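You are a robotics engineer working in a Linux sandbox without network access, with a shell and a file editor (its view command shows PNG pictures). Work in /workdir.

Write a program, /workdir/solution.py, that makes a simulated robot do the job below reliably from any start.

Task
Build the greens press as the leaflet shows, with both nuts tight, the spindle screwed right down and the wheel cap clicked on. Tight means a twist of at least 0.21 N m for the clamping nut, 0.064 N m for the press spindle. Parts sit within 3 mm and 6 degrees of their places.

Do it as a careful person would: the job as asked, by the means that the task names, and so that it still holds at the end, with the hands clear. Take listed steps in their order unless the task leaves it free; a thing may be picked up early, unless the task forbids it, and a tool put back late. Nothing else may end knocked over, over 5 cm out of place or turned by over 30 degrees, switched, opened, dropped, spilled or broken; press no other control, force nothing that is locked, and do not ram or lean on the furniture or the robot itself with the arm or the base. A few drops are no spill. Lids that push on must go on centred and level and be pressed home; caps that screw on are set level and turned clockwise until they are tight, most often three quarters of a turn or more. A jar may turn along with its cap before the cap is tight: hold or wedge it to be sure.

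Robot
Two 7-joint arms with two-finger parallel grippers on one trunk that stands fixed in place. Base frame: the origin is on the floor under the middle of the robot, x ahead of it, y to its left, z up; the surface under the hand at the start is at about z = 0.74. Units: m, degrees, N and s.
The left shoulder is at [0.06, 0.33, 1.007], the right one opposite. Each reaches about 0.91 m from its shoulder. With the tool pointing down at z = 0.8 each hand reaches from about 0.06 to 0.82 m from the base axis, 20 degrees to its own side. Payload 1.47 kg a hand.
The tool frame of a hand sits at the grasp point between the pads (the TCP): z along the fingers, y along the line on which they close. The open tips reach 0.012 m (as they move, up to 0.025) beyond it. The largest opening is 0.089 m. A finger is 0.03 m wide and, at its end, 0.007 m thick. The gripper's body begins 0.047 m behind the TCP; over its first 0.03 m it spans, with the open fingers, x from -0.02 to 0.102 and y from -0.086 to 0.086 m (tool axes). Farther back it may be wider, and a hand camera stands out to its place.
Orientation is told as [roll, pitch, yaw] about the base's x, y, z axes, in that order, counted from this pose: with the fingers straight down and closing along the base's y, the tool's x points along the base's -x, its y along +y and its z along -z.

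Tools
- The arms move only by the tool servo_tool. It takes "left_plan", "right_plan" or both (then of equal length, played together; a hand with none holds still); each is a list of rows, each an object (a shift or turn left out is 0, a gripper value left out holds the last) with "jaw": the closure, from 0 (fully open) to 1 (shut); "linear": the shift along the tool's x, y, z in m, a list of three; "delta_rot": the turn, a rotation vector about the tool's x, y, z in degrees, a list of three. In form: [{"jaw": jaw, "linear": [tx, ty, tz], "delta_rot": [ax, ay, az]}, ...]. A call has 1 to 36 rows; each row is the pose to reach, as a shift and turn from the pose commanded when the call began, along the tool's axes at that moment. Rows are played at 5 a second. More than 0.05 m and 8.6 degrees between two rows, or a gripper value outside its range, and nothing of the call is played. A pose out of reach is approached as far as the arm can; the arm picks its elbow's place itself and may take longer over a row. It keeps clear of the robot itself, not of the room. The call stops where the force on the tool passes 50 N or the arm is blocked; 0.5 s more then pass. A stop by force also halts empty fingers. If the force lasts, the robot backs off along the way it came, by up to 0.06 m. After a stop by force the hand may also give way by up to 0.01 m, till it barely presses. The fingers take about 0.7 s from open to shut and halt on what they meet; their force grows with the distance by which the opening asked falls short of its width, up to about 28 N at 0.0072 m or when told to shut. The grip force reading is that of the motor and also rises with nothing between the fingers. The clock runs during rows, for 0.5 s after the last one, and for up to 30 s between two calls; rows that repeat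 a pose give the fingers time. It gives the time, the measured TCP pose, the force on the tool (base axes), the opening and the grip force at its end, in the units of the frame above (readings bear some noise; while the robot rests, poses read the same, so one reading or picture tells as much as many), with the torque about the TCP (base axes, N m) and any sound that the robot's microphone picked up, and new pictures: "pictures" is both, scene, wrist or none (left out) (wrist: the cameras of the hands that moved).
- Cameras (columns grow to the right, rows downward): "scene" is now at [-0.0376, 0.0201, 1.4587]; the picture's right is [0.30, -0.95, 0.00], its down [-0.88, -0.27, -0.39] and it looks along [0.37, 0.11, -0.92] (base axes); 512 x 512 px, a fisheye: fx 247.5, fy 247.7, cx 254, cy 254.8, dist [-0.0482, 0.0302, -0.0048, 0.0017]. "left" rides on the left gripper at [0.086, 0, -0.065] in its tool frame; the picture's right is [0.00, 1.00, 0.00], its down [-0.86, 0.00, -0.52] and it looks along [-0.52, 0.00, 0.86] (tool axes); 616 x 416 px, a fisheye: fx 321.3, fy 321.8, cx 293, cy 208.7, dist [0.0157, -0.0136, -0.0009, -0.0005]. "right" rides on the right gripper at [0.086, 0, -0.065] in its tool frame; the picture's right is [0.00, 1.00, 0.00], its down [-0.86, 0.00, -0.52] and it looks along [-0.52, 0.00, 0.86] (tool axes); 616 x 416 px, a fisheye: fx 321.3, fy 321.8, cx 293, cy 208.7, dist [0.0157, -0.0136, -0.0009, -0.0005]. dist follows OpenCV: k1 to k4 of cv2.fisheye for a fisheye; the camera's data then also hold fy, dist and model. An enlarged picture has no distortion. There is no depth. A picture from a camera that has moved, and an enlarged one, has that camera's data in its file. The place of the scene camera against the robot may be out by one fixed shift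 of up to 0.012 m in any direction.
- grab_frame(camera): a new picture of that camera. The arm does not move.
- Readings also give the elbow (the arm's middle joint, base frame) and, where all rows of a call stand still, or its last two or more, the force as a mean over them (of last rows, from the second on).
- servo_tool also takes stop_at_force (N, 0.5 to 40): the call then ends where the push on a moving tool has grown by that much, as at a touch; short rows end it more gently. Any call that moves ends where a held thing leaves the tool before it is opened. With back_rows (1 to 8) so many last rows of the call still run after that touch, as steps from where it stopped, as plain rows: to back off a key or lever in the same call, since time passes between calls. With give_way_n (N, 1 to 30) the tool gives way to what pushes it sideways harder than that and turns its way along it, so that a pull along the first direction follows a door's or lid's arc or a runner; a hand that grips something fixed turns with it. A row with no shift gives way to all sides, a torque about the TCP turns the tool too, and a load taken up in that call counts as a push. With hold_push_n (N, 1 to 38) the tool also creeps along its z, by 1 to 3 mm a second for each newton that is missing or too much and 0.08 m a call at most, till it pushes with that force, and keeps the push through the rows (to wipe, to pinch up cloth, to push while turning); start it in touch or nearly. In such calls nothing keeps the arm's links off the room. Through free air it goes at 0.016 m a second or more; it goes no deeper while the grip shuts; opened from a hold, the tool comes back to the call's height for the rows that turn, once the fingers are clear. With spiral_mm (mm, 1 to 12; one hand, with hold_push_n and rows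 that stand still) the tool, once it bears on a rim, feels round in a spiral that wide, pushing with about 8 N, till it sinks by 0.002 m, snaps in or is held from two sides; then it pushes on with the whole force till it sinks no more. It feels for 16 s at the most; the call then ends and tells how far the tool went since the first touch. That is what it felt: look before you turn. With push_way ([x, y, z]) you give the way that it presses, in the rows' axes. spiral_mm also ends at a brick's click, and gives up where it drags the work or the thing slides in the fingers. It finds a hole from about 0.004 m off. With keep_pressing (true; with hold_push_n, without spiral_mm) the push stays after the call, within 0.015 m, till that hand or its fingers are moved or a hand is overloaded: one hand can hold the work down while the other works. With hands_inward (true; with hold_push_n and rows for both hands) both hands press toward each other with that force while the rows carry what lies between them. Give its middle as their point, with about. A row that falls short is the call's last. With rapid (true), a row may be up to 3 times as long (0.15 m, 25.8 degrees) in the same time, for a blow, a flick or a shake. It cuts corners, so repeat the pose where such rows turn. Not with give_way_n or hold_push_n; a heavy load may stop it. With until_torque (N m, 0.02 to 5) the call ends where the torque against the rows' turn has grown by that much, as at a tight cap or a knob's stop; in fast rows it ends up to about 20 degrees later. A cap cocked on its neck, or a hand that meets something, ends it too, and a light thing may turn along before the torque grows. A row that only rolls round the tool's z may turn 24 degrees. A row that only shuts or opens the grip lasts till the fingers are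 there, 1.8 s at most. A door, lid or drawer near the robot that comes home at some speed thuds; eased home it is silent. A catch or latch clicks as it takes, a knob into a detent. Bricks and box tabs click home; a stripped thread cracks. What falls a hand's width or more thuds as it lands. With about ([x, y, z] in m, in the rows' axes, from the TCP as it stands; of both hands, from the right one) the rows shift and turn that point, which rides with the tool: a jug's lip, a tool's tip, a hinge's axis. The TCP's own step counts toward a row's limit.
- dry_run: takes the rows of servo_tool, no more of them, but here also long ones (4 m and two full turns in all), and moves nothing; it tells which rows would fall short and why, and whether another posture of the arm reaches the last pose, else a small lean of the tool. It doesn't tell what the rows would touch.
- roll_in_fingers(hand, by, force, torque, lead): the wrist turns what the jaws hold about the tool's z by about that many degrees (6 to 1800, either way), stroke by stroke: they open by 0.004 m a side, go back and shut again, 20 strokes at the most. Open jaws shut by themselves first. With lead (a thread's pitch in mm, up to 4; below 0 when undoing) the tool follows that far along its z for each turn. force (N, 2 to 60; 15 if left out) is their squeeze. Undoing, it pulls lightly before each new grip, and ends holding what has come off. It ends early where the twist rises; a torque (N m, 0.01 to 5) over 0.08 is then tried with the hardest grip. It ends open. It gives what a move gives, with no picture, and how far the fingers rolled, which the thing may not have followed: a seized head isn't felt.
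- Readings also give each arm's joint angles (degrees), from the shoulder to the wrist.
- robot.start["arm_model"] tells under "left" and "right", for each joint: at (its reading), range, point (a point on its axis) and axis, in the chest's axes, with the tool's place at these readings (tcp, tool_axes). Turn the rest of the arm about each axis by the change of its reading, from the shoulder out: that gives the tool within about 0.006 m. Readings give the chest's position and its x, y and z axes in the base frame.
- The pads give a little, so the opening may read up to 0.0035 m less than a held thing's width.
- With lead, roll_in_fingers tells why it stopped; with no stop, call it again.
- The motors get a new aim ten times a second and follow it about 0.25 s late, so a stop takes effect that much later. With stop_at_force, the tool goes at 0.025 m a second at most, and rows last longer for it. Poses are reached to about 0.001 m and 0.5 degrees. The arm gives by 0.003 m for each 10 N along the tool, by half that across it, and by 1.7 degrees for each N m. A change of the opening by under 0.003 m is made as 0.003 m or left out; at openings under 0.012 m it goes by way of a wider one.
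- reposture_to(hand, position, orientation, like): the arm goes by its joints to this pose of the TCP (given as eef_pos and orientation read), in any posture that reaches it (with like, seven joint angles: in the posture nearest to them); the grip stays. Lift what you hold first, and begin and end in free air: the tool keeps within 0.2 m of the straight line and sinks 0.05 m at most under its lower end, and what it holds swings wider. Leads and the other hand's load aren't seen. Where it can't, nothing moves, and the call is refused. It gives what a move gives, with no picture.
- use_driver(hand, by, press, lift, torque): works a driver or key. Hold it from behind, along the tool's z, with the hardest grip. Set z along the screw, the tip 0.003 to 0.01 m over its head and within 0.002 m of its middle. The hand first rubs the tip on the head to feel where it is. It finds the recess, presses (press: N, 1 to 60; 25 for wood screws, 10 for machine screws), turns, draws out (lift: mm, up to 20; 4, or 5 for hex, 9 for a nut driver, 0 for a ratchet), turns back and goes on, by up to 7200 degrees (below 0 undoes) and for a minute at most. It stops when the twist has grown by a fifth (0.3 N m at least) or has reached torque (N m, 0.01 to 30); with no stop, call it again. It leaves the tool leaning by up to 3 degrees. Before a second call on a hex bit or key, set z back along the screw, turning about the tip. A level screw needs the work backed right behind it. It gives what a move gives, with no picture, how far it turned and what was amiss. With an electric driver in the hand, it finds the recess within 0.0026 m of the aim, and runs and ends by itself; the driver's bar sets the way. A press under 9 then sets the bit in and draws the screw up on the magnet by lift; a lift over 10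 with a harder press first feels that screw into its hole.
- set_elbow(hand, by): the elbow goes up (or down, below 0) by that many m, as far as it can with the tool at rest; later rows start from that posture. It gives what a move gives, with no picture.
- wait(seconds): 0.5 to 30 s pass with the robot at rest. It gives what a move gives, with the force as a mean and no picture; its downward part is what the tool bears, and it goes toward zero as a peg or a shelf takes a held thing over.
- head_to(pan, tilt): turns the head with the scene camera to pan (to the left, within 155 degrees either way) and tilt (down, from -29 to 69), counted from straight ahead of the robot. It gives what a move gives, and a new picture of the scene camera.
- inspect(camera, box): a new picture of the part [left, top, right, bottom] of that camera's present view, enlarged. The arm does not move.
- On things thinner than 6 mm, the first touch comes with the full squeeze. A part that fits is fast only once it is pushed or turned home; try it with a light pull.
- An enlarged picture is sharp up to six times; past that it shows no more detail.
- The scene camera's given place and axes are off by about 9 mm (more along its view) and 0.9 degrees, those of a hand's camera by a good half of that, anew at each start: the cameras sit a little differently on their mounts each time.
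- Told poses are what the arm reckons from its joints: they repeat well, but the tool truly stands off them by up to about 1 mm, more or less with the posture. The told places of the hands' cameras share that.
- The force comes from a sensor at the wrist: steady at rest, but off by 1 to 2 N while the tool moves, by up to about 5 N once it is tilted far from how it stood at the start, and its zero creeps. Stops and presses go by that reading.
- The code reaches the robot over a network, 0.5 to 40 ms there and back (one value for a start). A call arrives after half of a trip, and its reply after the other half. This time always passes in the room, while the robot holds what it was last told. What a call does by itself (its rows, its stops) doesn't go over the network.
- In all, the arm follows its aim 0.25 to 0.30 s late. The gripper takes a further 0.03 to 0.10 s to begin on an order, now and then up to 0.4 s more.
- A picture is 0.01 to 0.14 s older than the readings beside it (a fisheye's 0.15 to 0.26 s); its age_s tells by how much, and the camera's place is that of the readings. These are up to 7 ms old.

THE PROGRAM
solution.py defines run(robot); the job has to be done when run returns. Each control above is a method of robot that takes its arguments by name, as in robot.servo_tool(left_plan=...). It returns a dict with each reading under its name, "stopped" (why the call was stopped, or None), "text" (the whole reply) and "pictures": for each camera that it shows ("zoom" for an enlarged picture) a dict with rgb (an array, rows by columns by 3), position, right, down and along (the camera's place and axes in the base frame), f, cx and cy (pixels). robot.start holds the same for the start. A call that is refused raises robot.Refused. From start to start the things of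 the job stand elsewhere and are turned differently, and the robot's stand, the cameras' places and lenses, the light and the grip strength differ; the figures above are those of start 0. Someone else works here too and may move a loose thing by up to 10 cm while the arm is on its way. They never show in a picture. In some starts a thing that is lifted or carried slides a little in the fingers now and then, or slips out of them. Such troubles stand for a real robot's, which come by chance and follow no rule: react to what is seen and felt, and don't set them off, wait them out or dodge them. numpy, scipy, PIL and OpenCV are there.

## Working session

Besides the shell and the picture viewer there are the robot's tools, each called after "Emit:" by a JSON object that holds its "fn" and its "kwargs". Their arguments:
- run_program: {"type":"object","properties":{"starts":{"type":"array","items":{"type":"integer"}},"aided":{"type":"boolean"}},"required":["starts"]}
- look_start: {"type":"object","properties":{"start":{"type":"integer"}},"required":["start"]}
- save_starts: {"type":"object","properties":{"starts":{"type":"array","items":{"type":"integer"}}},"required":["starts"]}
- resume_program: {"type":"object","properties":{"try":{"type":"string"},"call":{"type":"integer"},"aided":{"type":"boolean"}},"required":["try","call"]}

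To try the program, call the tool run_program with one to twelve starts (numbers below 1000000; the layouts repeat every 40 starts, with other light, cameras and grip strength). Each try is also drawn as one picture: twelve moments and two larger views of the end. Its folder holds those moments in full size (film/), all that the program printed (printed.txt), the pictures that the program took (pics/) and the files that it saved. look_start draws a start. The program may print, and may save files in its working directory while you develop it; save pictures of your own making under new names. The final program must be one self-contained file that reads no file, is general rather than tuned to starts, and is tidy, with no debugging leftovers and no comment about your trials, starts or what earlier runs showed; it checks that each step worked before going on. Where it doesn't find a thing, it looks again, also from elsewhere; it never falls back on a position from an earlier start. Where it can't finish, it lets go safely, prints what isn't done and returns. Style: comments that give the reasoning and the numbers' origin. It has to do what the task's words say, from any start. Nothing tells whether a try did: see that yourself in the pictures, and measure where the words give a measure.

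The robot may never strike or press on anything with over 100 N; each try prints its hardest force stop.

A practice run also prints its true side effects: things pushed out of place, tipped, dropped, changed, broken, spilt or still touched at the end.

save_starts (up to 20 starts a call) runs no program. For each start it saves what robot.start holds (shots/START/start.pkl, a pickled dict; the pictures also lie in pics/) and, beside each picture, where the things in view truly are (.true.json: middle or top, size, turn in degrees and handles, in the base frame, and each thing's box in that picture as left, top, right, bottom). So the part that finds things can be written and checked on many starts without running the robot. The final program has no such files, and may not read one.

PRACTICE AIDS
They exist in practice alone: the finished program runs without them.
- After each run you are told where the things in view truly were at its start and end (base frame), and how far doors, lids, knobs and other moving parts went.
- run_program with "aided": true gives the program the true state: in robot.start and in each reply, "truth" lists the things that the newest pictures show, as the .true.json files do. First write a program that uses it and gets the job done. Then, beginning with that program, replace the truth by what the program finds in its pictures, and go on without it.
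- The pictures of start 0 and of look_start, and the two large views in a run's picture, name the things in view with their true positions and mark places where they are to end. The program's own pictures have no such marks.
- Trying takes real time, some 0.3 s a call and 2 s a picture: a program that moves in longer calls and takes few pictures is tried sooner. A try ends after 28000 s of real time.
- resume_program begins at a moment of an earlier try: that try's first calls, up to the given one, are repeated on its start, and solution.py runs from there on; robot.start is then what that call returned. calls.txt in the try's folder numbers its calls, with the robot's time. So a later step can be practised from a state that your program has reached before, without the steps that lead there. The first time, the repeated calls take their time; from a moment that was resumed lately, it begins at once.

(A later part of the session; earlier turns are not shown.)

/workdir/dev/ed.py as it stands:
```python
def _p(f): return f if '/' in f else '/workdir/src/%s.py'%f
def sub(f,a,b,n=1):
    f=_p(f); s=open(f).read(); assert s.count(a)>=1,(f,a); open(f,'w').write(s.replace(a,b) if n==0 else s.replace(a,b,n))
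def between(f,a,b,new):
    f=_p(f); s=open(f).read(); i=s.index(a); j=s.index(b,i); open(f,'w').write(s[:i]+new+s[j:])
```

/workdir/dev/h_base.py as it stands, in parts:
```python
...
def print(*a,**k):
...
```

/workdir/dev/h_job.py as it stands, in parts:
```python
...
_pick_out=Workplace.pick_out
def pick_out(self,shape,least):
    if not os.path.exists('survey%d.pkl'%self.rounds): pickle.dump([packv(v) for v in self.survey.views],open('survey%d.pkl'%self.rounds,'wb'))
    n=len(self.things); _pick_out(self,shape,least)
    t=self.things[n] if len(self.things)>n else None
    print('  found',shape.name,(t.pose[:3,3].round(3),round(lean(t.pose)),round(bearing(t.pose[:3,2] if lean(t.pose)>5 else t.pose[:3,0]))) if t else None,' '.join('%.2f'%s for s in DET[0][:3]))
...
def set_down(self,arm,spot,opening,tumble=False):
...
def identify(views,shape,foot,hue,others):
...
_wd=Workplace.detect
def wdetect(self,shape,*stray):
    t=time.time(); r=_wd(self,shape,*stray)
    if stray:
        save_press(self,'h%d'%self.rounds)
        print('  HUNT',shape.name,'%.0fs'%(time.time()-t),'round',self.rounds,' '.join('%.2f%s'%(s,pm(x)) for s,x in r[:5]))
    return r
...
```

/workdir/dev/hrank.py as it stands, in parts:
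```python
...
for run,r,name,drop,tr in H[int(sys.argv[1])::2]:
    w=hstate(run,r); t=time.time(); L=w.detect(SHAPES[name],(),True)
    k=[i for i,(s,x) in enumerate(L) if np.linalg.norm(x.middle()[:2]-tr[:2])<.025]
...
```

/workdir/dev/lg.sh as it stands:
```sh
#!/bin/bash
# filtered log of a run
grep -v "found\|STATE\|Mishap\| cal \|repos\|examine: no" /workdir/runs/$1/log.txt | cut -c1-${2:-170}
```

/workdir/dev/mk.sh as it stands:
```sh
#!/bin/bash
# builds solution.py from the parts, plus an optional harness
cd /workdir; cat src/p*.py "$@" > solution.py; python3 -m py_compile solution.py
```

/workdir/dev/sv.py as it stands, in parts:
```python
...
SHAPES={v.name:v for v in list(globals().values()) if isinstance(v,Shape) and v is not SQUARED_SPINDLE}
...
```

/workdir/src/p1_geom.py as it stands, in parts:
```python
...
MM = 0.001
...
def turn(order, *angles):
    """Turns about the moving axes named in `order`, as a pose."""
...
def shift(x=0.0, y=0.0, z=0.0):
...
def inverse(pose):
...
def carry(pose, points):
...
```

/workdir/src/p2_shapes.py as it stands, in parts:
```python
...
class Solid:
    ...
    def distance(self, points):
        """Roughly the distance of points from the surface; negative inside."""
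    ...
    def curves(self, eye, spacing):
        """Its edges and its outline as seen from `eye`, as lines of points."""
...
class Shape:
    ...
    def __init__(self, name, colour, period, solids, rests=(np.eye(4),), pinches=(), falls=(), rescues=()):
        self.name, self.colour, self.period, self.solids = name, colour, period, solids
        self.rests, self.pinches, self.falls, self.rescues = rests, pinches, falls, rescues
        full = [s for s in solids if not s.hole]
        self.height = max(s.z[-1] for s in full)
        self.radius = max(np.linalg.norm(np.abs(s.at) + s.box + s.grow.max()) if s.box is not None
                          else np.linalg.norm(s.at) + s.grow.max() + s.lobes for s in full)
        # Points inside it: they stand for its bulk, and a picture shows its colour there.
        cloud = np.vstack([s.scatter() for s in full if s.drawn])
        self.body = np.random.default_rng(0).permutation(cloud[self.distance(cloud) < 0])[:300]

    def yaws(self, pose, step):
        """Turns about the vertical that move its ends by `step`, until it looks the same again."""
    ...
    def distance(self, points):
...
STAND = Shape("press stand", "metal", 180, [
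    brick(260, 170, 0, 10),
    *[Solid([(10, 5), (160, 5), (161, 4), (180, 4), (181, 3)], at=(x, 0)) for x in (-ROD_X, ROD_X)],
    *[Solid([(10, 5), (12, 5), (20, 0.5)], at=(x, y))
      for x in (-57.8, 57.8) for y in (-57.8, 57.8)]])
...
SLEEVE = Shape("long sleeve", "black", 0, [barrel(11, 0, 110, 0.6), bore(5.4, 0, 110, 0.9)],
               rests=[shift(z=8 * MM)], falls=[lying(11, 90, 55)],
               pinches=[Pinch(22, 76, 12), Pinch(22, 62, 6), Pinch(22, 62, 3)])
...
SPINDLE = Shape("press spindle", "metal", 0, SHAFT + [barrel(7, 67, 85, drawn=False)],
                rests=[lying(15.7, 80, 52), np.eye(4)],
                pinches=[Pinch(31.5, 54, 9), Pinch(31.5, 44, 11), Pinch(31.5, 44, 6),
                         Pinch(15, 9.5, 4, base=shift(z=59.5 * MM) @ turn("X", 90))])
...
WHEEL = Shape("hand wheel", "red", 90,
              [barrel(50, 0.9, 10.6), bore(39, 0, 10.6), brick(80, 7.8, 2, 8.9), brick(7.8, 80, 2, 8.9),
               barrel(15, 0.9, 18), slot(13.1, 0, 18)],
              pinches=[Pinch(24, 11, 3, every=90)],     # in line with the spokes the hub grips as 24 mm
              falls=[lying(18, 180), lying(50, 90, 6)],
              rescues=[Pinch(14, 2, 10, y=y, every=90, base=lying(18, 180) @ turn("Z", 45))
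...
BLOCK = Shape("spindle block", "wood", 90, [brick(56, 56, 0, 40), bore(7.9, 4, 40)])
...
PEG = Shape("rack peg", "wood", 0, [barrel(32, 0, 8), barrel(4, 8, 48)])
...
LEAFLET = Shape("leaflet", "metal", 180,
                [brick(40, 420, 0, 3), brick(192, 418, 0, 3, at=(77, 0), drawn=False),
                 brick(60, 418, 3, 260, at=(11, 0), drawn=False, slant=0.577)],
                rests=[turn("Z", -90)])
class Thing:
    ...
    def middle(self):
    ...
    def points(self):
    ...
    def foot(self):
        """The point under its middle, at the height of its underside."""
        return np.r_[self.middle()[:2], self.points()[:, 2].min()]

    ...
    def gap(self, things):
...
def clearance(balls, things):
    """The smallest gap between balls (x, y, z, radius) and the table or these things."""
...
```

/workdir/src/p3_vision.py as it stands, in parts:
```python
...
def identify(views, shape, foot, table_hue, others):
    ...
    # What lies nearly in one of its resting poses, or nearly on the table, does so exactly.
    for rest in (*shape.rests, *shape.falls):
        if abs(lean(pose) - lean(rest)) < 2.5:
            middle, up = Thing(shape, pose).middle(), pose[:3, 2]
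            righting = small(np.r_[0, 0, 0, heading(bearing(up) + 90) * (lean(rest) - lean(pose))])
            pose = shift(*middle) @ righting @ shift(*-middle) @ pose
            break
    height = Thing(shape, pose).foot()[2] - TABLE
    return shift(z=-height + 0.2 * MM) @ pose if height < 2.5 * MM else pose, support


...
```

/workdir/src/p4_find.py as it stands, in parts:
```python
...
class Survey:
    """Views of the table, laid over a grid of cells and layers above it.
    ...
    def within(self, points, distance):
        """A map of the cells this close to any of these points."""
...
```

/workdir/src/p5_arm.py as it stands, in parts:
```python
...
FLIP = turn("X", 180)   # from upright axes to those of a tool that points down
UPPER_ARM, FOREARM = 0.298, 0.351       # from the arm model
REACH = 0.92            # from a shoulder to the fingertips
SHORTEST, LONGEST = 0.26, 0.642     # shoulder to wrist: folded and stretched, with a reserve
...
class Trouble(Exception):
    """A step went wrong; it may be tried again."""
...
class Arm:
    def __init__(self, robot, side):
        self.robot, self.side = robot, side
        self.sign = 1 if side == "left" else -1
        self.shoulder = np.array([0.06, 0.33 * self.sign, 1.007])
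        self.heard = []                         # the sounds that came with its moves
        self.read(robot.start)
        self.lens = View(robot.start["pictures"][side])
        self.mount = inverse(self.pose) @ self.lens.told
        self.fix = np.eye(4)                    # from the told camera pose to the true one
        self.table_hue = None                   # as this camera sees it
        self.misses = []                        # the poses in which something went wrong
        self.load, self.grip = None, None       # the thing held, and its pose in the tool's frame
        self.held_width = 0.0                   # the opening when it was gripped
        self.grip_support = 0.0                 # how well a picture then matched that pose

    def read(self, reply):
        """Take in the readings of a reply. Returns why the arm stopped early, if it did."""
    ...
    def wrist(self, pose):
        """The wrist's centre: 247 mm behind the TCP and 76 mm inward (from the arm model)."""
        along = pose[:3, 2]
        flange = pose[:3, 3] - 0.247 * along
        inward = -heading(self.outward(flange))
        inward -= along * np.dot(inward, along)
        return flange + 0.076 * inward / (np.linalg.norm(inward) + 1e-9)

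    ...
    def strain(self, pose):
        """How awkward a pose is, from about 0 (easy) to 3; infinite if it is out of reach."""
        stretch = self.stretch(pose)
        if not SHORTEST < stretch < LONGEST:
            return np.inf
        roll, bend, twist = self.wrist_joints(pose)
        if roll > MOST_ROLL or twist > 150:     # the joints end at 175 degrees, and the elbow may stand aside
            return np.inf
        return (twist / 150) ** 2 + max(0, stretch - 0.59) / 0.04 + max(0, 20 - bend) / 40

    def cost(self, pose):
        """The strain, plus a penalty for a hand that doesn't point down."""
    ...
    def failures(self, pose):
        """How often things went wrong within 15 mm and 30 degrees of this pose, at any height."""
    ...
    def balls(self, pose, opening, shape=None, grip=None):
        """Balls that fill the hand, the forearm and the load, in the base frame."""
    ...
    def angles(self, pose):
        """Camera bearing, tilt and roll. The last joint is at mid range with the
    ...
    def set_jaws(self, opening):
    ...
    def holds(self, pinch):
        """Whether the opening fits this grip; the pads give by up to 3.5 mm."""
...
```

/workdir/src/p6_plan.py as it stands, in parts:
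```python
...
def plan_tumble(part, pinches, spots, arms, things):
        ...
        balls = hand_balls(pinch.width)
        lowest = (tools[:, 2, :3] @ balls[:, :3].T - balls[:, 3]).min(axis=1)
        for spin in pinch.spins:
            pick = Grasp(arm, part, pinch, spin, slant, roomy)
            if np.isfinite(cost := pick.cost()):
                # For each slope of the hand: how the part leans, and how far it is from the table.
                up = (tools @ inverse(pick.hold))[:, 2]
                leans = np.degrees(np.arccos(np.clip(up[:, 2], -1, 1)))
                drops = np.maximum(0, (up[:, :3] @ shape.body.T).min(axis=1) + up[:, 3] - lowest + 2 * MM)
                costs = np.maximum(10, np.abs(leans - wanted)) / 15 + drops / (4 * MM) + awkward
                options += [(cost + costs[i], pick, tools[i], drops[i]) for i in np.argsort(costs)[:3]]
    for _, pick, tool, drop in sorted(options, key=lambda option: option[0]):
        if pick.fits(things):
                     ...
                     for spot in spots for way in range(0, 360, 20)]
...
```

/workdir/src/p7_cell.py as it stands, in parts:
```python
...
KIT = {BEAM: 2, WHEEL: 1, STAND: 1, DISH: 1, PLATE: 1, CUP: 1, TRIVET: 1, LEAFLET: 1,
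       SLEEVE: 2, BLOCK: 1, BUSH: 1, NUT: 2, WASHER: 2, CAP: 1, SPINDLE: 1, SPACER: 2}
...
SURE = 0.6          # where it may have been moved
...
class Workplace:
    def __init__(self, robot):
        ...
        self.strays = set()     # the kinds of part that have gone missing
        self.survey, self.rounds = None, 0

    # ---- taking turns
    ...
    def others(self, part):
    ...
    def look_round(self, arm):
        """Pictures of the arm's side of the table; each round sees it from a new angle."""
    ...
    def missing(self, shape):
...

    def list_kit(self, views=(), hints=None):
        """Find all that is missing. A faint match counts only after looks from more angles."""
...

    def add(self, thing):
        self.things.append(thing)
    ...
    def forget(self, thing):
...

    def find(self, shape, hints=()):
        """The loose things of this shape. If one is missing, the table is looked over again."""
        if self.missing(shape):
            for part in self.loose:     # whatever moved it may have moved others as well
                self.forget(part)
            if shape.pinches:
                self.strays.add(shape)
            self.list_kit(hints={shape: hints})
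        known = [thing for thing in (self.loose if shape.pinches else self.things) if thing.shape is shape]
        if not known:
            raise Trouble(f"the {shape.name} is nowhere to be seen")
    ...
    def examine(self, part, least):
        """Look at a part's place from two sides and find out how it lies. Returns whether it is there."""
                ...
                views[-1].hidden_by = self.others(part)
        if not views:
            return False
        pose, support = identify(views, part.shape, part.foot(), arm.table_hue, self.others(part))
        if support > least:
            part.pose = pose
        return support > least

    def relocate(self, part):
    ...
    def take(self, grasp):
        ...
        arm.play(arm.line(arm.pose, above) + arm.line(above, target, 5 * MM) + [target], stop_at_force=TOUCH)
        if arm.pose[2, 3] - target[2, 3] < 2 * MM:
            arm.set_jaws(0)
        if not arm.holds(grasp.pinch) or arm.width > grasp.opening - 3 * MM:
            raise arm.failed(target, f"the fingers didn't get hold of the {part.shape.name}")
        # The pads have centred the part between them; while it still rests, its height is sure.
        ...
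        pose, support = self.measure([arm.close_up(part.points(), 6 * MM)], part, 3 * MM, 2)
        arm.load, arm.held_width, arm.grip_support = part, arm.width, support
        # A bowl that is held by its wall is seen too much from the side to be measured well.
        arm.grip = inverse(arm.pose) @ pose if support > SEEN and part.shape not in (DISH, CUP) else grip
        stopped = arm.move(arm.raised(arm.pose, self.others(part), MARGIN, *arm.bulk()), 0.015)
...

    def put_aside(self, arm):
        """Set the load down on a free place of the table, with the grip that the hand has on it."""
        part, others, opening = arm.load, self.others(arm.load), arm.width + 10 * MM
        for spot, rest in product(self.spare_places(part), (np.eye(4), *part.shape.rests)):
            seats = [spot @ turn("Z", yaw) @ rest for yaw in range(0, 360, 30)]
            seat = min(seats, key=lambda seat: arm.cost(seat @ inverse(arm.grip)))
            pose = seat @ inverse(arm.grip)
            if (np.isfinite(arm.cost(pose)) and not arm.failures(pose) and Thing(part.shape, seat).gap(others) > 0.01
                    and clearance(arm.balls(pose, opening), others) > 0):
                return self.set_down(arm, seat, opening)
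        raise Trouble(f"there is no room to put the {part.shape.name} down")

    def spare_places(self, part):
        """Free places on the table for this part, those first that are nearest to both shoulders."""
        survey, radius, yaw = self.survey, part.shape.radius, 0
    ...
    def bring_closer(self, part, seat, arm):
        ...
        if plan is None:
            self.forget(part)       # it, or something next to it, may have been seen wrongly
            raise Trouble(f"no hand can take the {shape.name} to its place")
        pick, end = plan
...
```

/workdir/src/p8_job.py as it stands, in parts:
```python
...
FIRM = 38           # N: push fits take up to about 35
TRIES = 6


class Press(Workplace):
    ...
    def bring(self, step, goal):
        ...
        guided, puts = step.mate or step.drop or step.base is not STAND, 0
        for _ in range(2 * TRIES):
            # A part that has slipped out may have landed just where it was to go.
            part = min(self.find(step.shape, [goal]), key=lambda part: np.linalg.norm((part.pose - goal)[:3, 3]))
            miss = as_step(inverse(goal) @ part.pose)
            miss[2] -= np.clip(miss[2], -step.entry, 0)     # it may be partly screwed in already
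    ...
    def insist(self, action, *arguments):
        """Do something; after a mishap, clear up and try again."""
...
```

```bash
cd /workdir; cat > /tmp/e.py <<'EOF'
exec(open('/workdir/dev/ed.py').read())
between('p7_cell','    def list_kit(self','    def add(self','''    def list_kit(self, views=(), hints=()):
        """Find all that is missing. A faint match counts only after looks from more angles."""
        views = list(views)
        for looks, least in enumerate((0.3, 0.22, 0.15)):
            if looks or not views:
                self.rounds += 1
                views += [view for arm in self.arms for view in self.look_round(arm)]
            self.survey = Survey(views)
            # Strays come last, as they may lie on any other thing.
            for shape in sorted(filter(self.missing, KIT), key=lambda shape: shape in self.strays):
                if shape in self.strays:
                    self.hunt(shape, hints, SURE - 0.05 * looks)
                else:
                    for _ in range(self.missing(shape)):
                        self.pick_out(shape, hints, least)
            if not any(self.missing(shape) for shape in KIT if shape not in (LEAFLET, BLOCK)):
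                return

    def detect(self, shape, hints):
        stands = [thing.middle() for thing in self.things if thing.shape is STAND]
        # The leaflet matters only if it stands by the press, anything else if it is in reach.
        area = (self.survey.within(stands, 0.4) if shape is LEAFLET and stands
                else self.survey.within([arm.shoulder for arm in self.arms], REACH))
        known = [thing for thing in self.things if not (shape is SLEEVE and thing.shape is PEG)]
        survey = Survey(self.survey.views, known) if shape in self.strays else self.survey
        poses = [hint.pose for hint in hints if hint.shape is shape]
        return survey.detect(shape, known, area, shape in self.strays, poses)

    def pick_out(self, shape, hints, least):
        """Add the likeliest thing of this shape to the known ones, if it scores at least this."""
        for score, thing in self.detect(shape, hints)[:1]:
            # Of mere obstacles, rather one too many. Many things in a room are grey like the spindle.
            if score > {LEAFLET: 0.15, BLOCK: 0.15, SPINDLE: 1.6 * least}.get(shape, least):
                self.add(thing)

    def hunt(self, shape, hints, least):
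        """Follow the best leads to a stray part; only a close look tells which is true."""
        leads = sorted(self.detect(shape, hints), key=lambda lead: -lead[0] * 0.7 ** self.doubts(lead[1]))
        for _, thing in leads[:6]:
            if self.missing(shape) and self.examine(thing, least):
                self.add(thing)

    def doubts(self, thing):
        return sum(np.linalg.norm(thing.middle() - place) < 0.02 for place in self.dead_ends)

''')
sub('p7_cell','''        self.survey, self.rounds = None, 0
''','''        self.dead_ends = []     # where a part was looked or reached for in vain
        self.survey, self.rounds = None, 0
''')
between('p7_cell','    def find(self','        known = [thing for thing in (self.loose','''    def find(self, shape, hints=()):
        """The loose things of this shape. If one is missing, the table is looked over again."""
        if self.missing(shape):
            hints = [*hints, *self.loose]
            for part in self.loose:     # whatever moved it may have moved others as well
                self.forget(part)
            if shape.pinches:
                self.strays.add(shape)
            self.list_kit(hints=hints)
''')
sub('p7_cell','''        if not views:
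            return False
        pose, support = identify(views, part.shape, part.foot(), arm.table_hue, self.others(part))
        if support > least:
            part.pose = pose
        return support > least
''','''        if views:
            pose, support = identify(views, part.shape, part.foot(), arm.table_hue, self.others(part))
            if support > least:
                part.pose = pose
                return True
        self.dead_ends.append(middle)
        return False
''')
sub('p7_cell','''        if arm.pose[2, 3] - target[2, 3] < 2 * MM:
            arm.set_jaws(0)
        if not arm.holds(grasp.pinch) or arm.width > grasp.opening - 3 * MM:
''','''        if arm.pose[2, 3] - target[2, 3] < max(2 * MM, grasp.pinch.bite / 2):
            arm.set_jaws(0)
        if not arm.holds(grasp.pinch) or arm.width > grasp.opening - 3 * MM:
            self.dead_ends.append(part.middle())
            if self.doubts(part) > 2:       # it may be something else that looks like it
                self.forget(part)
''')
sub('p7_cell','''            self.forget(part)       # it, or something next to it, may have been seen wrongly
''','''            self.dead_ends.append(part.middle())
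            self.forget(part)       # it, or something next to it, may have been seen wrongly
''')
sub('p8_job','''            part = min(self.find(step.shape, [goal]), key=lambda part: np.linalg.norm((part.pose - goal)[:3, 3]))
''','''            part = min(self.find(step.shape, [Thing(step.shape, goal)]),
                       key=lambda part: np.linalg.norm((part.pose - goal)[:3, 3]))
''')
EOF
python3 /tmp/e.py; dev/lg.sh 044_start256 200 | grep -B6 -A8 "didn't get hold" | cut -c1-200 | head -50;  dev/lg.sh 044_start257 200 | sed -n '/=== step 16/,$p' | grep -v "HUNT\|=== step" | cut -c1-170
```

```text
=== step 1 cross trivet t276 call 121
  HUNT cross trivet 6s round 1 0.65(0.535 0.350 z17 lean0 b63) 0.18(0.507 0.836 z6 lean2 b-0) 0.17(0.315 0.456 z19 lean1 b36) 0.15(0.570 0.830 z8 lean2 b-7) 0.13(0.300 0.453 z7 lean1 b46)
  o11 IDENT trivet at [0.535 0.35  0.751] -> 0.82 (0.532 0.350 z16 lean0 b63) TRUE (0.533 0.350 z16 tilt0 yaw63.0) 1s
 pick cross trivet left (0.532 0.350 z16 lean0 b63) [ 63. -15.   0.] w12 tight t357 call 148
  o12 sight trivet [0.0 -0.3 0.0|-0.0 -0.0 0.2] 0.73
   #153 servo l {'stop_at_force': 5} z43.0 F [0.1, -0.2, 0.9] w 0.0203 stopped in row 21 (left hand): FORCE;  
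TROUBLE the fingers didn't get hold of the cross trivet
=== step 1 cross trivet t366 call 157
 pick cross trivet left (0.532 0.350 z16 lean0 b63) [ 63. -15.   0.] w12 tight t366 call 157
  o13 sight trivet [0.6 0.1 0.0|0.0 0.0 -0.1] 0.71
   #162 servo l {'stop_at_force': 5} z42.9 F [-0.4, 0.1, 1.4] w 0.0192 stopped in row 22 (left hand): FORCE;  
TROUBLE the fingers didn't get hold of the cross trivet
=== step 1 cross trivet t375 call 166
 pick cross trivet left (0.533 0.350 z16 lean0 b63) [153. -15.   0.] w12 tight t375 call 166
  o14 sight trivet [0.6 -0.6 0.0|-0.0 -0.0 0.0] 0.83
   #171 servo l {'stop_at_force': 5} z42.3 F [-0.3, 0.0, 0.6] w 0.02 stopped in row 21 (left hand): FORCE;  
TROUBLE the fingers didn't get hold of the cross trivet
=== step 1 cross trivet t384 call 175
 pick cross trivet left (0.534 0.350 z16 lean0 b63) [ 63. -15.   0.] w12 tight t384 call 175
  o15 sight trivet [1.1 0.2 0.0|0.0 0.0 -0.2] 0.70
   #180 servo l {'stop_at_force': 5} z43.0 F [0.1, 0.1, 1.0] w 0.0195 stopped in row 21 (left hand): FORCE;  
TROUBLE the fingers didn't get hold of the cross trivet
=== step 1 cross trivet t394 call 184
 pick cross trivet left (0.535 0.350 z16 lean0 b62) [152. -15.   0.] w12 tight t394 call 184
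  o16 sight trivet [0.2 -1.0 0.0|-0.0 -0.0 0.1] 0.83
  o17 take trivet [2.1 -1.5 0.0|0.0 0.0 -0.0] 0.83
  o18 feel_load trivet [-0.4 -0.4 0.0|0.0 -0.0 -0.2] 0.66
  o19 let_go trivet [-0.2 0.1 0.0|-0.0 0.0 -0.3] 0.72
  off [-0.1 0.7 0.0|-0.0 -0.0 179.7]
=== step 2 strainer cup t422 call 203
 pick hand wheel left (0.502 -0.043 z9 lean0 b6) [-84.   0.  -0.] w24 roomy t3502 call 1219
  o192 sight wheel [-0.8 -1.9 0.0|0.0 0.0 -0.1] 0.96
  o193 take wheel [-0.5 0.3 0.0|-0.0 -0.0 0.2] 0.96
   #1229 servo l {} z262.7 F [1.2, -0.2, -0.4] w 0.0 stopped in row 16 (left hand): the held thing left the tool; the commanded pose is now the measured one 
TROUBLE the hand wheel has slipped out
  o195 IDENT wheel at [0.455 0.076 0.741] -> 0.88 (0.454 0.076 z8 lean180 b-169) TRUE (0.454 0.075 z9 tilt180 yaw-80.0) 7s
 pick hand wheel left (0.454 0.076 z8 lean180 b-169) [-34. -30.  -0.] w14 tight t3595 call 1262
  o196 sight wheel [-3.7 3.3 0.0|-0.0 0.0 -0.1] 0.81
  o197 take wheel [-8.5 10.6 0.0|0.0 0.0 1.9] 0.36
 set down (0.506 -0.051 z47 lean75 b40) [41. 75. -1.] TUMBLE
   #1275 servo l {'stop_at_force': 5} z48.0 F [0.8, -0.5, -1.0] w 0.0131 stopped in row 14 (left hand): FORCE;  
  o199 IDENT wheel at [ 0.513 -0.045  0.74 ] -> 0.82 (0.533 -0.043 z8 lean180 b-126) TRUE (0.534 -0.042 z9 tilt180 yaw54.0) 6s
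 pick hand wheel right (0.533 -0.043 z8 lean180 b-126) [ 99. -30.  -0.] w14 tight t3643 call 1284
  o200 sight wheel [2.8 -3.7 0.0|-0.0 0.0 0.1] 0.76
   #1291 servo r {'stop_at_force': 5} z33.4 F [-0.6, 1.2, -0.1] w 0.0221 stopped in row 7 (right hand): FORCE;  
TROUBLE the fingers didn't get hold of the hand wheel
 pick hand wheel right (0.536 -0.046 z8 lean180 b-126) [-81. -30.   0.] w14 tight t3659 call 1295
  o201 sight wheel [2.6 9.7 0.0|-0.0 0.0 3.2] 0.75
   not as expected (0.539 -0.037 z8 lean180 b-122)
 pick hand wheel right (0.539 -0.037 z8 lean180 b-122) [-77. -30.   0.] w14 tight t3666 call 1299
  o202 sight wheel [-0.2 -0.1 0.0|0.0 -0.0 -0.3] 0.72
   #1304 servo r {'stop_at_force': 5} z34.0 F [0.3, -2.4, -1.0] w 0.0218 stops so far: 1, the hardest at 50 N | stopped in row 7 (right hand): the force on the tool passe
TROUBLE the fingers didn't get hold of the hand wheel
 pick hand wheel left (0.539 -0.037 z8 lean180 b-123) [102. -30.  -0.] w14 tight t3674 call 1308
  o203 sight wheel [3.1 -7.7 0.0|0.0 -0.0 -4.9] 0.79
   not as expected (0.542 -0.044 z8 lean180 b-128)
 pick hand wheel left (0.542 -0.044 z8 lean180 b-128) [ 97. -30.  -0.] w14 tight t3682 call 1312
  o204 sight wheel [0.1 -0.8 0.0|0.0 -0.0 -0.2] 0.76
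  o205 take wheel [5.2 -10.7 0.0|0.0 -0.0 3.0] 0.32
 set down (0.428 -0.153 z48 lean75 b40) [40. 75.  0.] TUMBLE
TROUBLE the hand wheel has slipped out
  o207 IDENT wheel at [0.495 0.223 0.742] -> 0.87 (0.494 0.221 z8 lean180 b-146) TRUE (0.431 -0.149 z66 tilt71 yaw-82.0) 9s
 pick hand wheel left (0.494 0.221 z8 lean180 b-146) [-101.  -30.   -0.] w14 tight t3788 call 1354
  o208 sight wheel [2.3 3.8 0.0|0.0 0.0 -0.4] 0.78
  o209 take wheel [6.1 11.2 0.0|-0.0 -0.0 2.3] 0.31
 set down (0.506 -0.051 z47 lean75 b40) [40. 75. -0.] TUMBLE
DROP hand wheel row 1 (0.495 0.219 z42 lean167 b-100)
TROUBLE the hand wheel has slipped out
  o211 IDENT wheel at [0.503 0.222 0.742] -> 0.85 (0.502 0.220 z8 lean180 b-158) TRUE (0.496 0.225 z35 tilt169 yaw-53.0) 9s
 pick hand wheel left (0.502 0.220 z8 lean180 b-158) [ 67. -30.   0.] w14 tight t3894 call 1398
  o212 sight wheel [-0.5 -4.8 0.0|-0.0 -0.0 0.2] 0.75
  o213 take wheel [-1.3 -12.7 0.0|0.0 -0.0 2.6] 0.32
 set down (0.491 -0.121 z48 lean75 b40) [40. 75.  0.] TUMBLE
   #1410 servo l {'stop_at_force': 5} z47.6 F [0.8, -0.4, -0.5] w 0.0128 stops so far: 1, the hardest at 50 N | stopped in row 13 (left hand): FORCE;  
  o215 IDENT wheel at [ 0.498 -0.115  0.74 ] -> 0.00 (0.487 -0.113 z11 lean169 b93) TRUE (0.421 -0.159 z50 tilt90 yaw74.0) 14s
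TROUBLE the hand wheel is gone from its place
TROUBLE it went wrong too often
Not done: hand wheel, wheel cap.
calls 1424 t3956 jmax [139.  90. 165. 154.  91. 116. 176.]
```

```bash
cd /workdir; cat dev/ov.py; python3 dev/ov.py 044_start257 194 195 196 197 198 200 202 204 205
```

```text
import sys,glob,cv2,numpy as np
d=glob.glob('/workdir/runs/%s*'%sys.argv[1])[0]; ids=[int(a) for a in sys.argv[2:]]
ims=[cv2.imread('%s/o%03d.jpg'%(d,i)) for i in ids]; n=min(4,len(ims)); H=420 if len(ims)>2 else 600
ims=[cv2.resize(i,None,fx=H/max(i.shape[:2]),fy=H/max(i.shape[:2]),interpolation=cv2.INTER_AREA) for i in ims]
ims=[np.pad(i,((0,H-i.shape[0]),(0,H-i.shape[1]),(0,0))) for i in ims]
while len(ims)%n: ims.append(ims[0]*0)
cv2.imwrite('/tmp/v.png',np.vstack([np.hstack(ims[i:i+n]) for i in range(0,len(ims),n)]))
```

View /tmp/v.png

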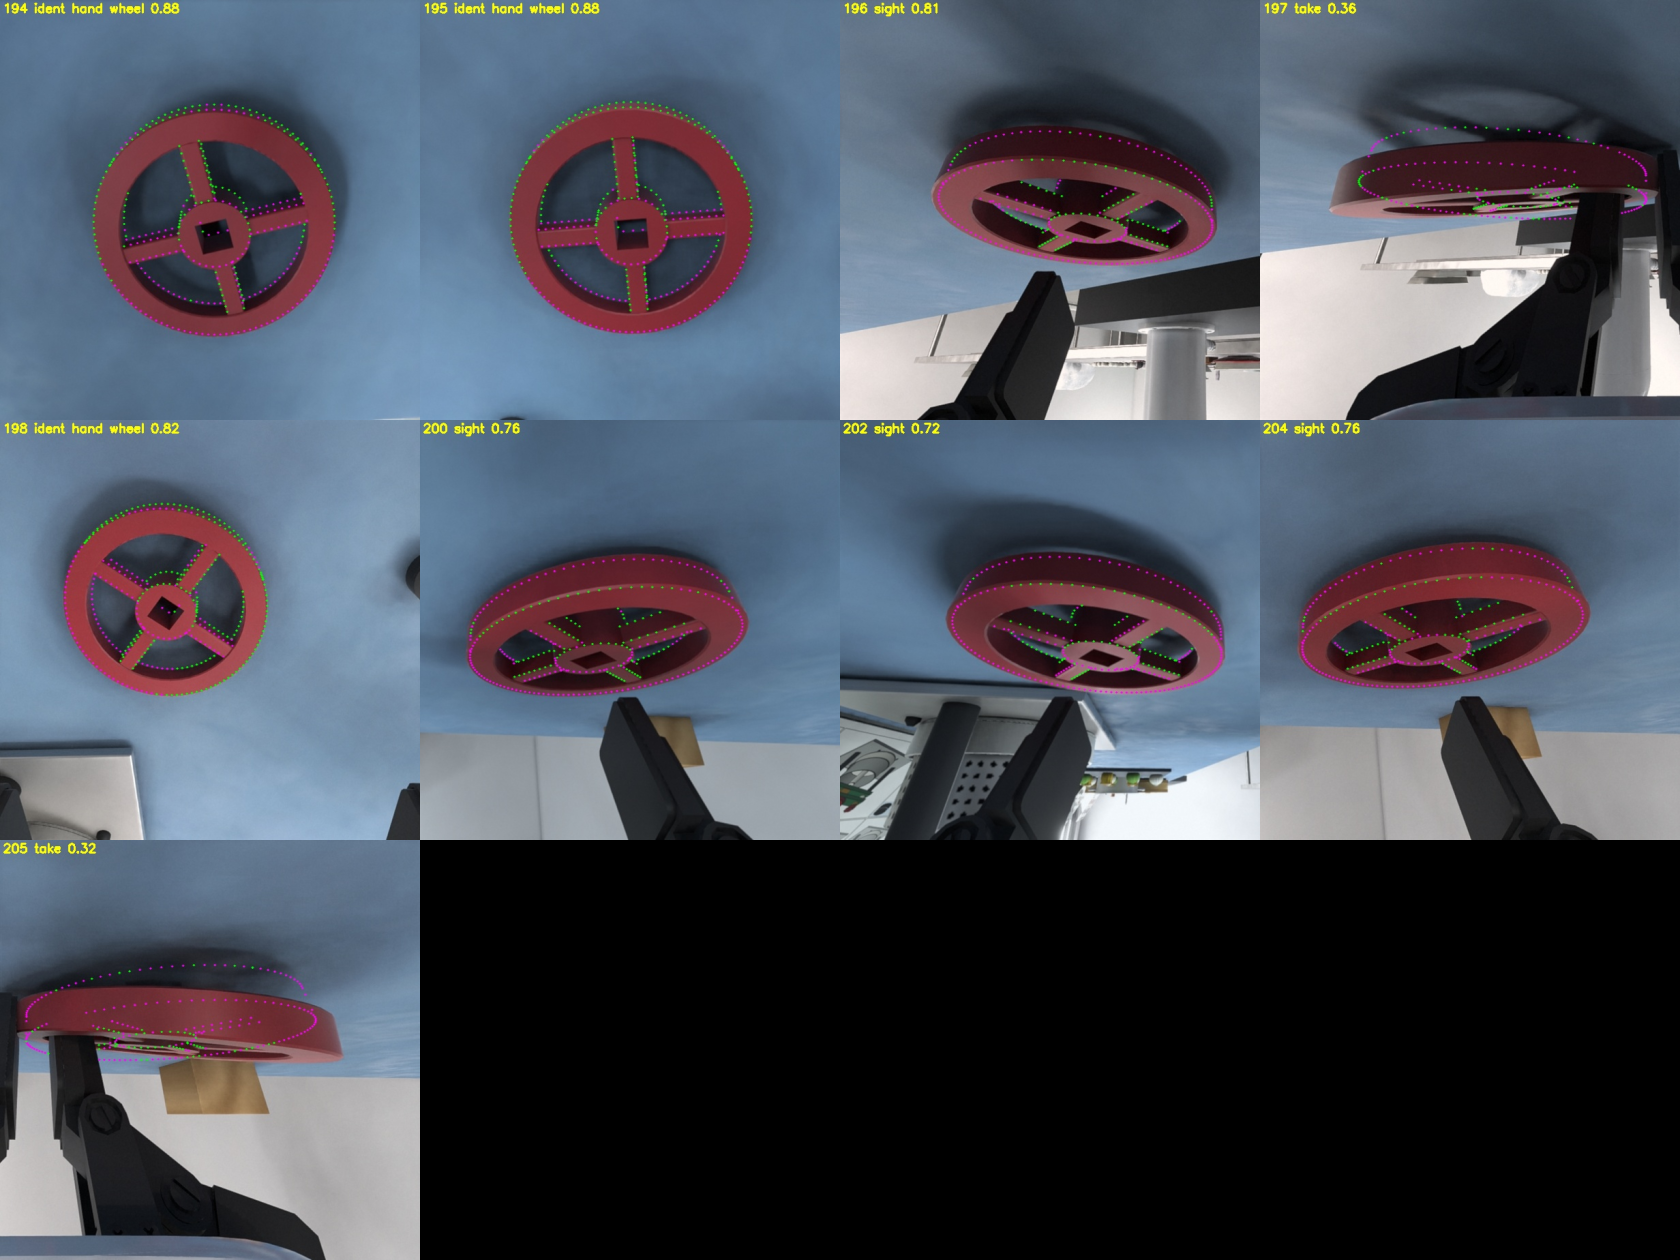

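```bash
cd /workdir; cat dev/h_flip.py; grep -n "foot" src/*.py | cut -c1-150; dev/lg.sh 044_start258 200 | sed -n '/DROP square bush/,$p' | grep -v "HUNT\|=== step" | cut -c1-250 | head -24
```

```text
def overturn(w,shape,slant,tilt):
    part=min(w.find(shape),key=lambda t:t.pose[0,3]); others=w.others(part)
    spot=next(w.spare_places(part))
    picks=[g for arm in w.arms for p in shape.pinches[:1] for s in p.spins for g in [Grasp(arm,part,p,s,slant,False)] if np.isfinite(g.cost()) and g.fits(others)]
    if not picks: say('no pick',shape.name); return
    pick=min(picks,key=lambda g:g.cost()); arm=pick.arm
    if not w.sight(pick): raise Trouble('moved')
    w.take(pick)
    poses=[arm.raised(hand_pose(s[:3,3],a,tilt),others,.003,arm.width+.01,shape,arm.grip) for s in w.spare_places(part) for a in range(0,360,20)]
    pose=min(poses,key=lambda p:arm.strain(p)+p[2,3]*50)
    w.go(arm,arm.raised(pose,others,MARGIN,*arm.bulk())); arm.move(pose,.005,stop_at_force=5)
    part.pose=arm.pose@arm.grip; part.pose=shift(z=TABLE-part.foot()[2])@part.pose; arm.load=None; arm.set_jaws(pick.opening+.01)
    arm.move(shift(z=.003)@arm.pose@way_back(shape),.005); arm.move(arm.raised(arm.pose,w.things,MARGIN,OPEN),.015)
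    print('OVERTURNED',shape.name,pm(part)); w.relocate(part)
def right(w,shape,si):
    seat=w.find(STAND)[0].pose@(STEPS[si].seat if si<16 else STEPS[15].seat@STEPS[si].seat)
    for i in range(6):
        part=max(w.find(shape),key=lambda t:lean(t.pose))
        if lean(part.pose)<1: say('UPRIGHT',shape.name,i); return
        w.bring_closer(part,seat,w.fitter)
def _run(robot):
    w=Press(robot); w.insist(w.take_stock)
    for shape,si,slant,tilt in ((CAP,17,60,-62),(WHEEL,16,50,-58),(PLATE,3,60,-55)):
        try:
            print('=====',shape.name); w.insist(overturn,w,shape,slant,tilt); w.insist(right,w,shape,si)
        except Trouble: pass
    w.insist(w.hands_off)
src/p2_shapes.py:254:    def foot(self):
src/p3_vision.py:219:def identify(views, shape, foot, table_hue, others):
src/p3_vision.py:225:        return shift(*point - Thing(shape, pose).foot()) @ pose
src/p3_vision.py:249:    results = best([attempt(resting(rest, foot + (0, 0, lift)), 0.03, shape.yaws(rest, 5 * MM))
src/p3_vision.py:253:                                    np.r_[Thing(shape, pose).middle()[:2], foot[2]]), 0.015, (-4, 0, 4))
src/p3_vision.py:257:        floors = [foot, np.r_[foot[:2], TABLE]] if 4 * MM < foot[2] - TABLE < 0.03 else [foot]
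src/p3_vision.py:268:    height = Thing(shape, pose).foot()[2] - TABLE
src/p6_plan.py:94:    floor = part.foot()[2] + 1.5 * MM
src/p6_plan.py:104:    let go a few mm up, the part drops onto its side or its foot, whichever is nearer.
src/p6_plan.py:125:            arm, foot = pick.arm, Thing(shape, tool @ inverse(pick.hold)).foot()
src/p6_plan.py:126:            poses = [spot @ standing(0, 0, drop, way) @ shift(*-foot) @ tool
src/p7_cell.py:222:            pose, support = identify(views, part.shape, part.foot(), arm.table_hue, self.others(part))
src/p7_cell.py:359:        part.pose, arm.load = shift(z=TABLE - Thing(part.shape, spot).foot()[2]) @ spot, None
src/p8_job.py:73:        arm, views, foot = self.fitter, [], spindle.pose[:3, 3]
src/p8_job.py:75:            self.go(arm, hand_pose(foot + (0, 0, 0.125), arm.outward(foot) + way), OPEN)
src/p8_job.py:76:            views.append(arm.close_up(foot + [(0, 0, 0.045), (0, 0, 0.095)], 20 * MM))
DROP square bush row 9 (0.533 0.041 z207 lean0 b78)
TROUBLE the square bush has slipped out
  o57 IDENT bush at [ 0.614 -0.245  0.738] -> 0.76 (0.614 -0.245 z13 lean180 b-154) TRUE (0.613 -0.245 z13 tilt180 yaw-155.0) 28s
 pick square bush right (0.614 -0.245 z13 lean180 b-154) [ 26. -20.   0.] w36 roomy t683 call 388
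  o58 sight bush [-0.3 -0.0 0.0|0.0 0.0 -0.5] 0.96
  o59 take bush [-1.0 -0.6 0.0|0.0 0.0 -0.0] 0.95
 set down (0.363 0.229 z25 lean105 b-20) [-20.  55.  -0.] TUMBLE
   #399 servo r {'stop_at_force': 5} z26.5 F [0.9, -1.4, 1.0] w 0.036 stopped in row 13 (right hand): FORCE;  
   #401 servo r {} z33.6 F [0.4, -1.2, -0.1] w 0.0516 right SHORT: row 4 (row 4: the arm would meet the other arm; short by 0.007 m and 0.0 degrees) [82.0, 56.4, -4.3, 75.8, -54.5, 71.8, 129.0]
   #402 servo r {} z33.4 F [0.4, -1.1, 0.0] w 0.0516 right SHORT: row 1 (row 1: the arm would meet the other arm; short by 0.015 m and 0.0 degrees) [82.0, 56.4, -4.3, 75.9, -54.5, 71.8, 129.0]
   #403 servo r {} z33.4 F [0.4, -1.3, 0.1] w 0.0884 right SHORT: row 1 (row 1: the arm would meet the other arm; short by 0.025 m and 0.0 degrees) [82.0, 56.4, -4.3, 75.9, -54.5, 71.7, 129.0]
  o61 IDENT bush at [0.375 0.225 0.74 ] -> 0.87 (0.370 0.194 z18 lean90 b-27) TRUE (0.370 0.195 z18 tilt90 yaw-27.0) 16s
 pick square bush left (0.370 0.194 z18 lean90 b-27) [-27.  -0.  -0.] w36 tight t737 call 411
  o62 sight bush [0.2 -0.0 0.0|-0.0 0.0 0.2] 0.94
  o63 take bush [-0.7 0.2 0.0|-0.0 0.0 0.1] 0.96
 set down (0.317 -0.258 z4 lean25 b0) [-0. 65.  0.] TUMBLE
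   #421 servo l {} z53.1 F [-0.6, 0.1, -1.8] w 0.036 left SHORT: row 16 (row 16: the arm would meet the other arm; short by 0.006 m and 1.0 degrees) [58.2, 45.7, 30.0, 101.6, -92.8, 76.0, 138.2]
   #422 servo l {} z51.7 F [-0.2, 0.1, -1.8] w 0.036 left SHORT: row 2 (row 2: the arm would meet the robot's body; short by 0.017 m and 3.0 degrees) [32.1, 90.6, 80.8, 99.8, -143.0, 120.6, 120.5]
TROUBLE the left hand didn't arrive: None
TROUBLE there is no room to put the square bush down
TROUBLE there is no room to put the square bush down
TROUBLE there is no room to put the square bush down
TROUBLE there is no room to put the square bush down
TROUBLE it went wrong too often
```

```bash
cd /workdir; cat > /tmp/e.py <<'EOF'
exec(open('/workdir/dev/ed.py').read())
sub('p2_shapes','''        self.body = np.random.default_rng(0).permutation(cloud[self.distance(cloud) < 0])[:300]
''','''        self.body = np.random.default_rng(0).permutation(cloud[self.distance(cloud) < 0])[:300]
        self.rims = np.vstack([curve for s in full for curve in s.curves(np.zeros(3), 5 * MM)])
''')
sub('p2_shapes','''self.middle()[:2], self.points()[:, 2].min()]''','''self.middle()[:2], carry(self.pose, self.shape.rims)[:, 2].min()]''')
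sub('p3_vision','shift(z=-height + 0.2 * MM) @ pose','shift(z=-height) @ pose')
sub('p6_plan','(up[:, :3] @ shape.body.T).min(axis=1)','(up[:, :3] @ shape.rims.T).min(axis=1)')
sub('p5_arm','''        if not SHORTEST < stretch < LONGEST:
            return np.inf
''','''        # Close in, the wrist would meet the trunk; further across, the other shoulder.
        ahead, aside, _ = carry(pose, (0, 0, -FLANGE))
        if not SHORTEST < stretch < LONGEST or ahead < 0.15 + 0.3 * max(0, -aside * self.sign):
            return np.inf
''')
sub('p5_arm','''UPPER_ARM, FOREARM = 0.298, 0.351       # from the arm model
''','''UPPER_ARM, FOREARM, FLANGE = 0.298, 0.351, 0.247      # from the arm model; the last is behind the TCP
''')
sub('p5_arm','''        """The wrist's centre: 247 mm behind the TCP and 76 mm inward (from the arm model)."""
        along = pose[:3, 2]
        flange = pose[:3, 3] - 0.247 * along
''','''        """The wrist's centre: 76 mm inward of the flange (from the arm model)."""
        along = pose[:3, 2]
        flange = pose[:3, 3] - FLANGE * along
''')
sub('p5_arm','''        self.held_width = 0.0 ''','''        self.found = None                       # how it lay before, on the origin
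        self.held_width = 0.0 ''')
sub('p7_cell','''        arm.load, arm.held_width, arm.grip_support = part, arm.width, support
''','''        arm.load, arm.held_width, arm.grip_support = part, arm.width, support
        arm.found = shift(*-part.foot()) @ part.pose
''')
between('p7_cell','    def put_aside(','    def spare_places(','''    def put_aside(self, arm):
        """Set the load down on a free place of the table: upright, or else as it was found."""
        part, others, opening = arm.load, self.others(arm.load), arm.width + 10 * MM
        for rest, spot in product((np.eye(4), arm.found), self.spare_places(part)):
            seats = [spot @ turn("Z", yaw) @ rest for yaw in range(0, 360, 30)]
            seat = min(seats, key=lambda seat: arm.cost(seat @ inverse(arm.grip)))
            pose = seat @ inverse(arm.grip)
            if (np.isfinite(arm.cost(pose)) and not arm.failures(pose)
                    and Thing(part.shape, seat).gap(others) > 0.01
                    and clearance(arm.balls(pose, opening), others) > 0):
                return self.set_down(arm, seat, opening)
        raise Trouble(f"there is no room to put the {part.shape.name} down")

''')
sub('p8_job','TRIES = 6\n','TRIES = 10\n')
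sub('p8_job','for _ in range(2 * TRIES):','for _ in range(TRIES + 2):')
sub('/workdir/dev/h_job.py','''def pick_out(self,shape,least):''','def pick_out(self,shape,hints,least):')
sub('/workdir/dev/h_job.py','_pick_out(self,shape,least)','_pick_out(self,shape,hints,least)')
sub('/workdir/dev/h_job.py','''def wdetect(self,shape,*stray):
    t=time.time(); r=_wd(self,shape,*stray)
    if stray:''','''def wdetect(self,shape,hints):
    t=time.time(); r=_wd(self,shape,hints)
    if shape in self.strays:''')
sub('/workdir/dev/hrank.py','L=w.detect(SHAPES[name],(),True)','w.strays.add(SHAPES[name]); L=w.detect(SHAPES[name],())')
EOF
python3 /tmp/e.py; grep -n "TRIES" src/*.py; cat > /tmp/a.py <<'EOF'
exec(open('/workdir/dev/sv.py').read())
for s in SHAPES.values():
    print(s.name,len(s.rims),[round(Thing(s,r).foot()[2]*1e3,1) for r in (*s.rests,*s.falls)],[round(Thing(s,r).points()[:,2].min()*1e3,1) for r in (*s.rests,*s.falls)])
EOF
python3 /tmp/a.py
```

```text
src/p8_job.py:36:TRIES = 10
src/p8_job.py:122:        for _ in range(TRIES):      # a call makes about three turns, and there are six or seven
src/p8_job.py:140:        for _ in range(TRIES + 2):
src/p8_job.py:184:        for tries in range(TRIES):
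press stand 864 [np.float64(0.0)] [np.float64(0.1)]
drip dish 188 [np.float64(0.0)] [np.float64(0.0)]
strainer cup 170 [np.float64(0.0)] [np.float64(0.0)]
cross trivet 264 [np.float64(0.0)] [np.float64(0.0)]
press plate 186 [np.float64(0.0), np.float64(-0.2)] [np.float64(0.0), np.float64(1.7)]
long sleeve 48 [np.float64(8.0), np.float64(-0.0)] [np.float64(8.0), np.float64(0.6)]
cross beam 240 [np.float64(0.3)] [np.float64(0.4)]
short spacer 32 [np.float64(0.0), np.float64(0.0)] [np.float64(0.0), np.float64(0.2)]
square bush 112 [np.float64(0.0), np.float64(0.0), np.float64(-0.0), np.float64(0.1)] [np.float64(0.5), np.float64(0.0), np.float64(0.1), np.float64(0.8)]
thick washer 48 [np.float64(0.0), np.float64(0.0)] [np.float64(0.0), np.float64(0.6)]
clamping nut 88 [np.float64(0.0), np.float64(-1.1), np.float64(-0.0)] [np.float64(0.1), np.float64(0.1), np.float64(0.0)]
press spindle 168 [np.float64(-0.1), np.float64(0.0)] [np.float64(0.9), np.float64(1.1)]
hand wheel 336 [np.float64(0.9), np.float64(-0.0), np.float64(0.0)] [np.float64(0.9), np.float64(1.4), np.float64(0.9)]
wheel cap 32 [np.float64(0.0), np.float64(0.0), np.float64(2.6)] [np.float64(0.0), np.float64(0.5), np.float64(1.0)]
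spindle block 120 [np.float64(0.0)] [np.float64(0.0)]
rack peg 112 [np.float64(0.0)] [np.float64(0.0)]
leaflet 1460 [np.float64(0.0)] [np.float64(0.0)]
```

```bash
cd /workdir; cat > /tmp/e.py <<'EOF'
exec(open('/workdir/dev/ed.py').read())
sub('p2_shapes','''        self.rims = np.vstack([curve for s in full for curve in s.curves(np.zeros(3), 5 * MM)])
''','''        # The points on which it may rest.
        self.rims = np.vstack([(0, 0, 0), (0, 0, self.height),
                               *(curve for s in full for curve in s.curves(np.zeros(3), 5 * MM))])
''')
sub('p8_job','for _ in range(TRIES):      # a call','for _ in range(6):      # a call')
EOF
python3 /tmp/e.py; cat > dev/h_flipw.py <<'EOF'
def _run(robot):
    w=Press(robot); w.insist(w.take_stock)
    for shape,si,slant,tilt in ((WHEEL,16,50,-58),)*3:
        try:
            print('=====',shape.name); w.insist(overturn,w,shape,slant,tilt); w.insist(right,w,shape,si)
        except Trouble: pass
    w.insist(w.hands_off)
EOF
dev/mk.sh dev/h_base.py dev/h_job.py dev/h_flip.py dev/h_flipw.py
```

```text
(no output)
```

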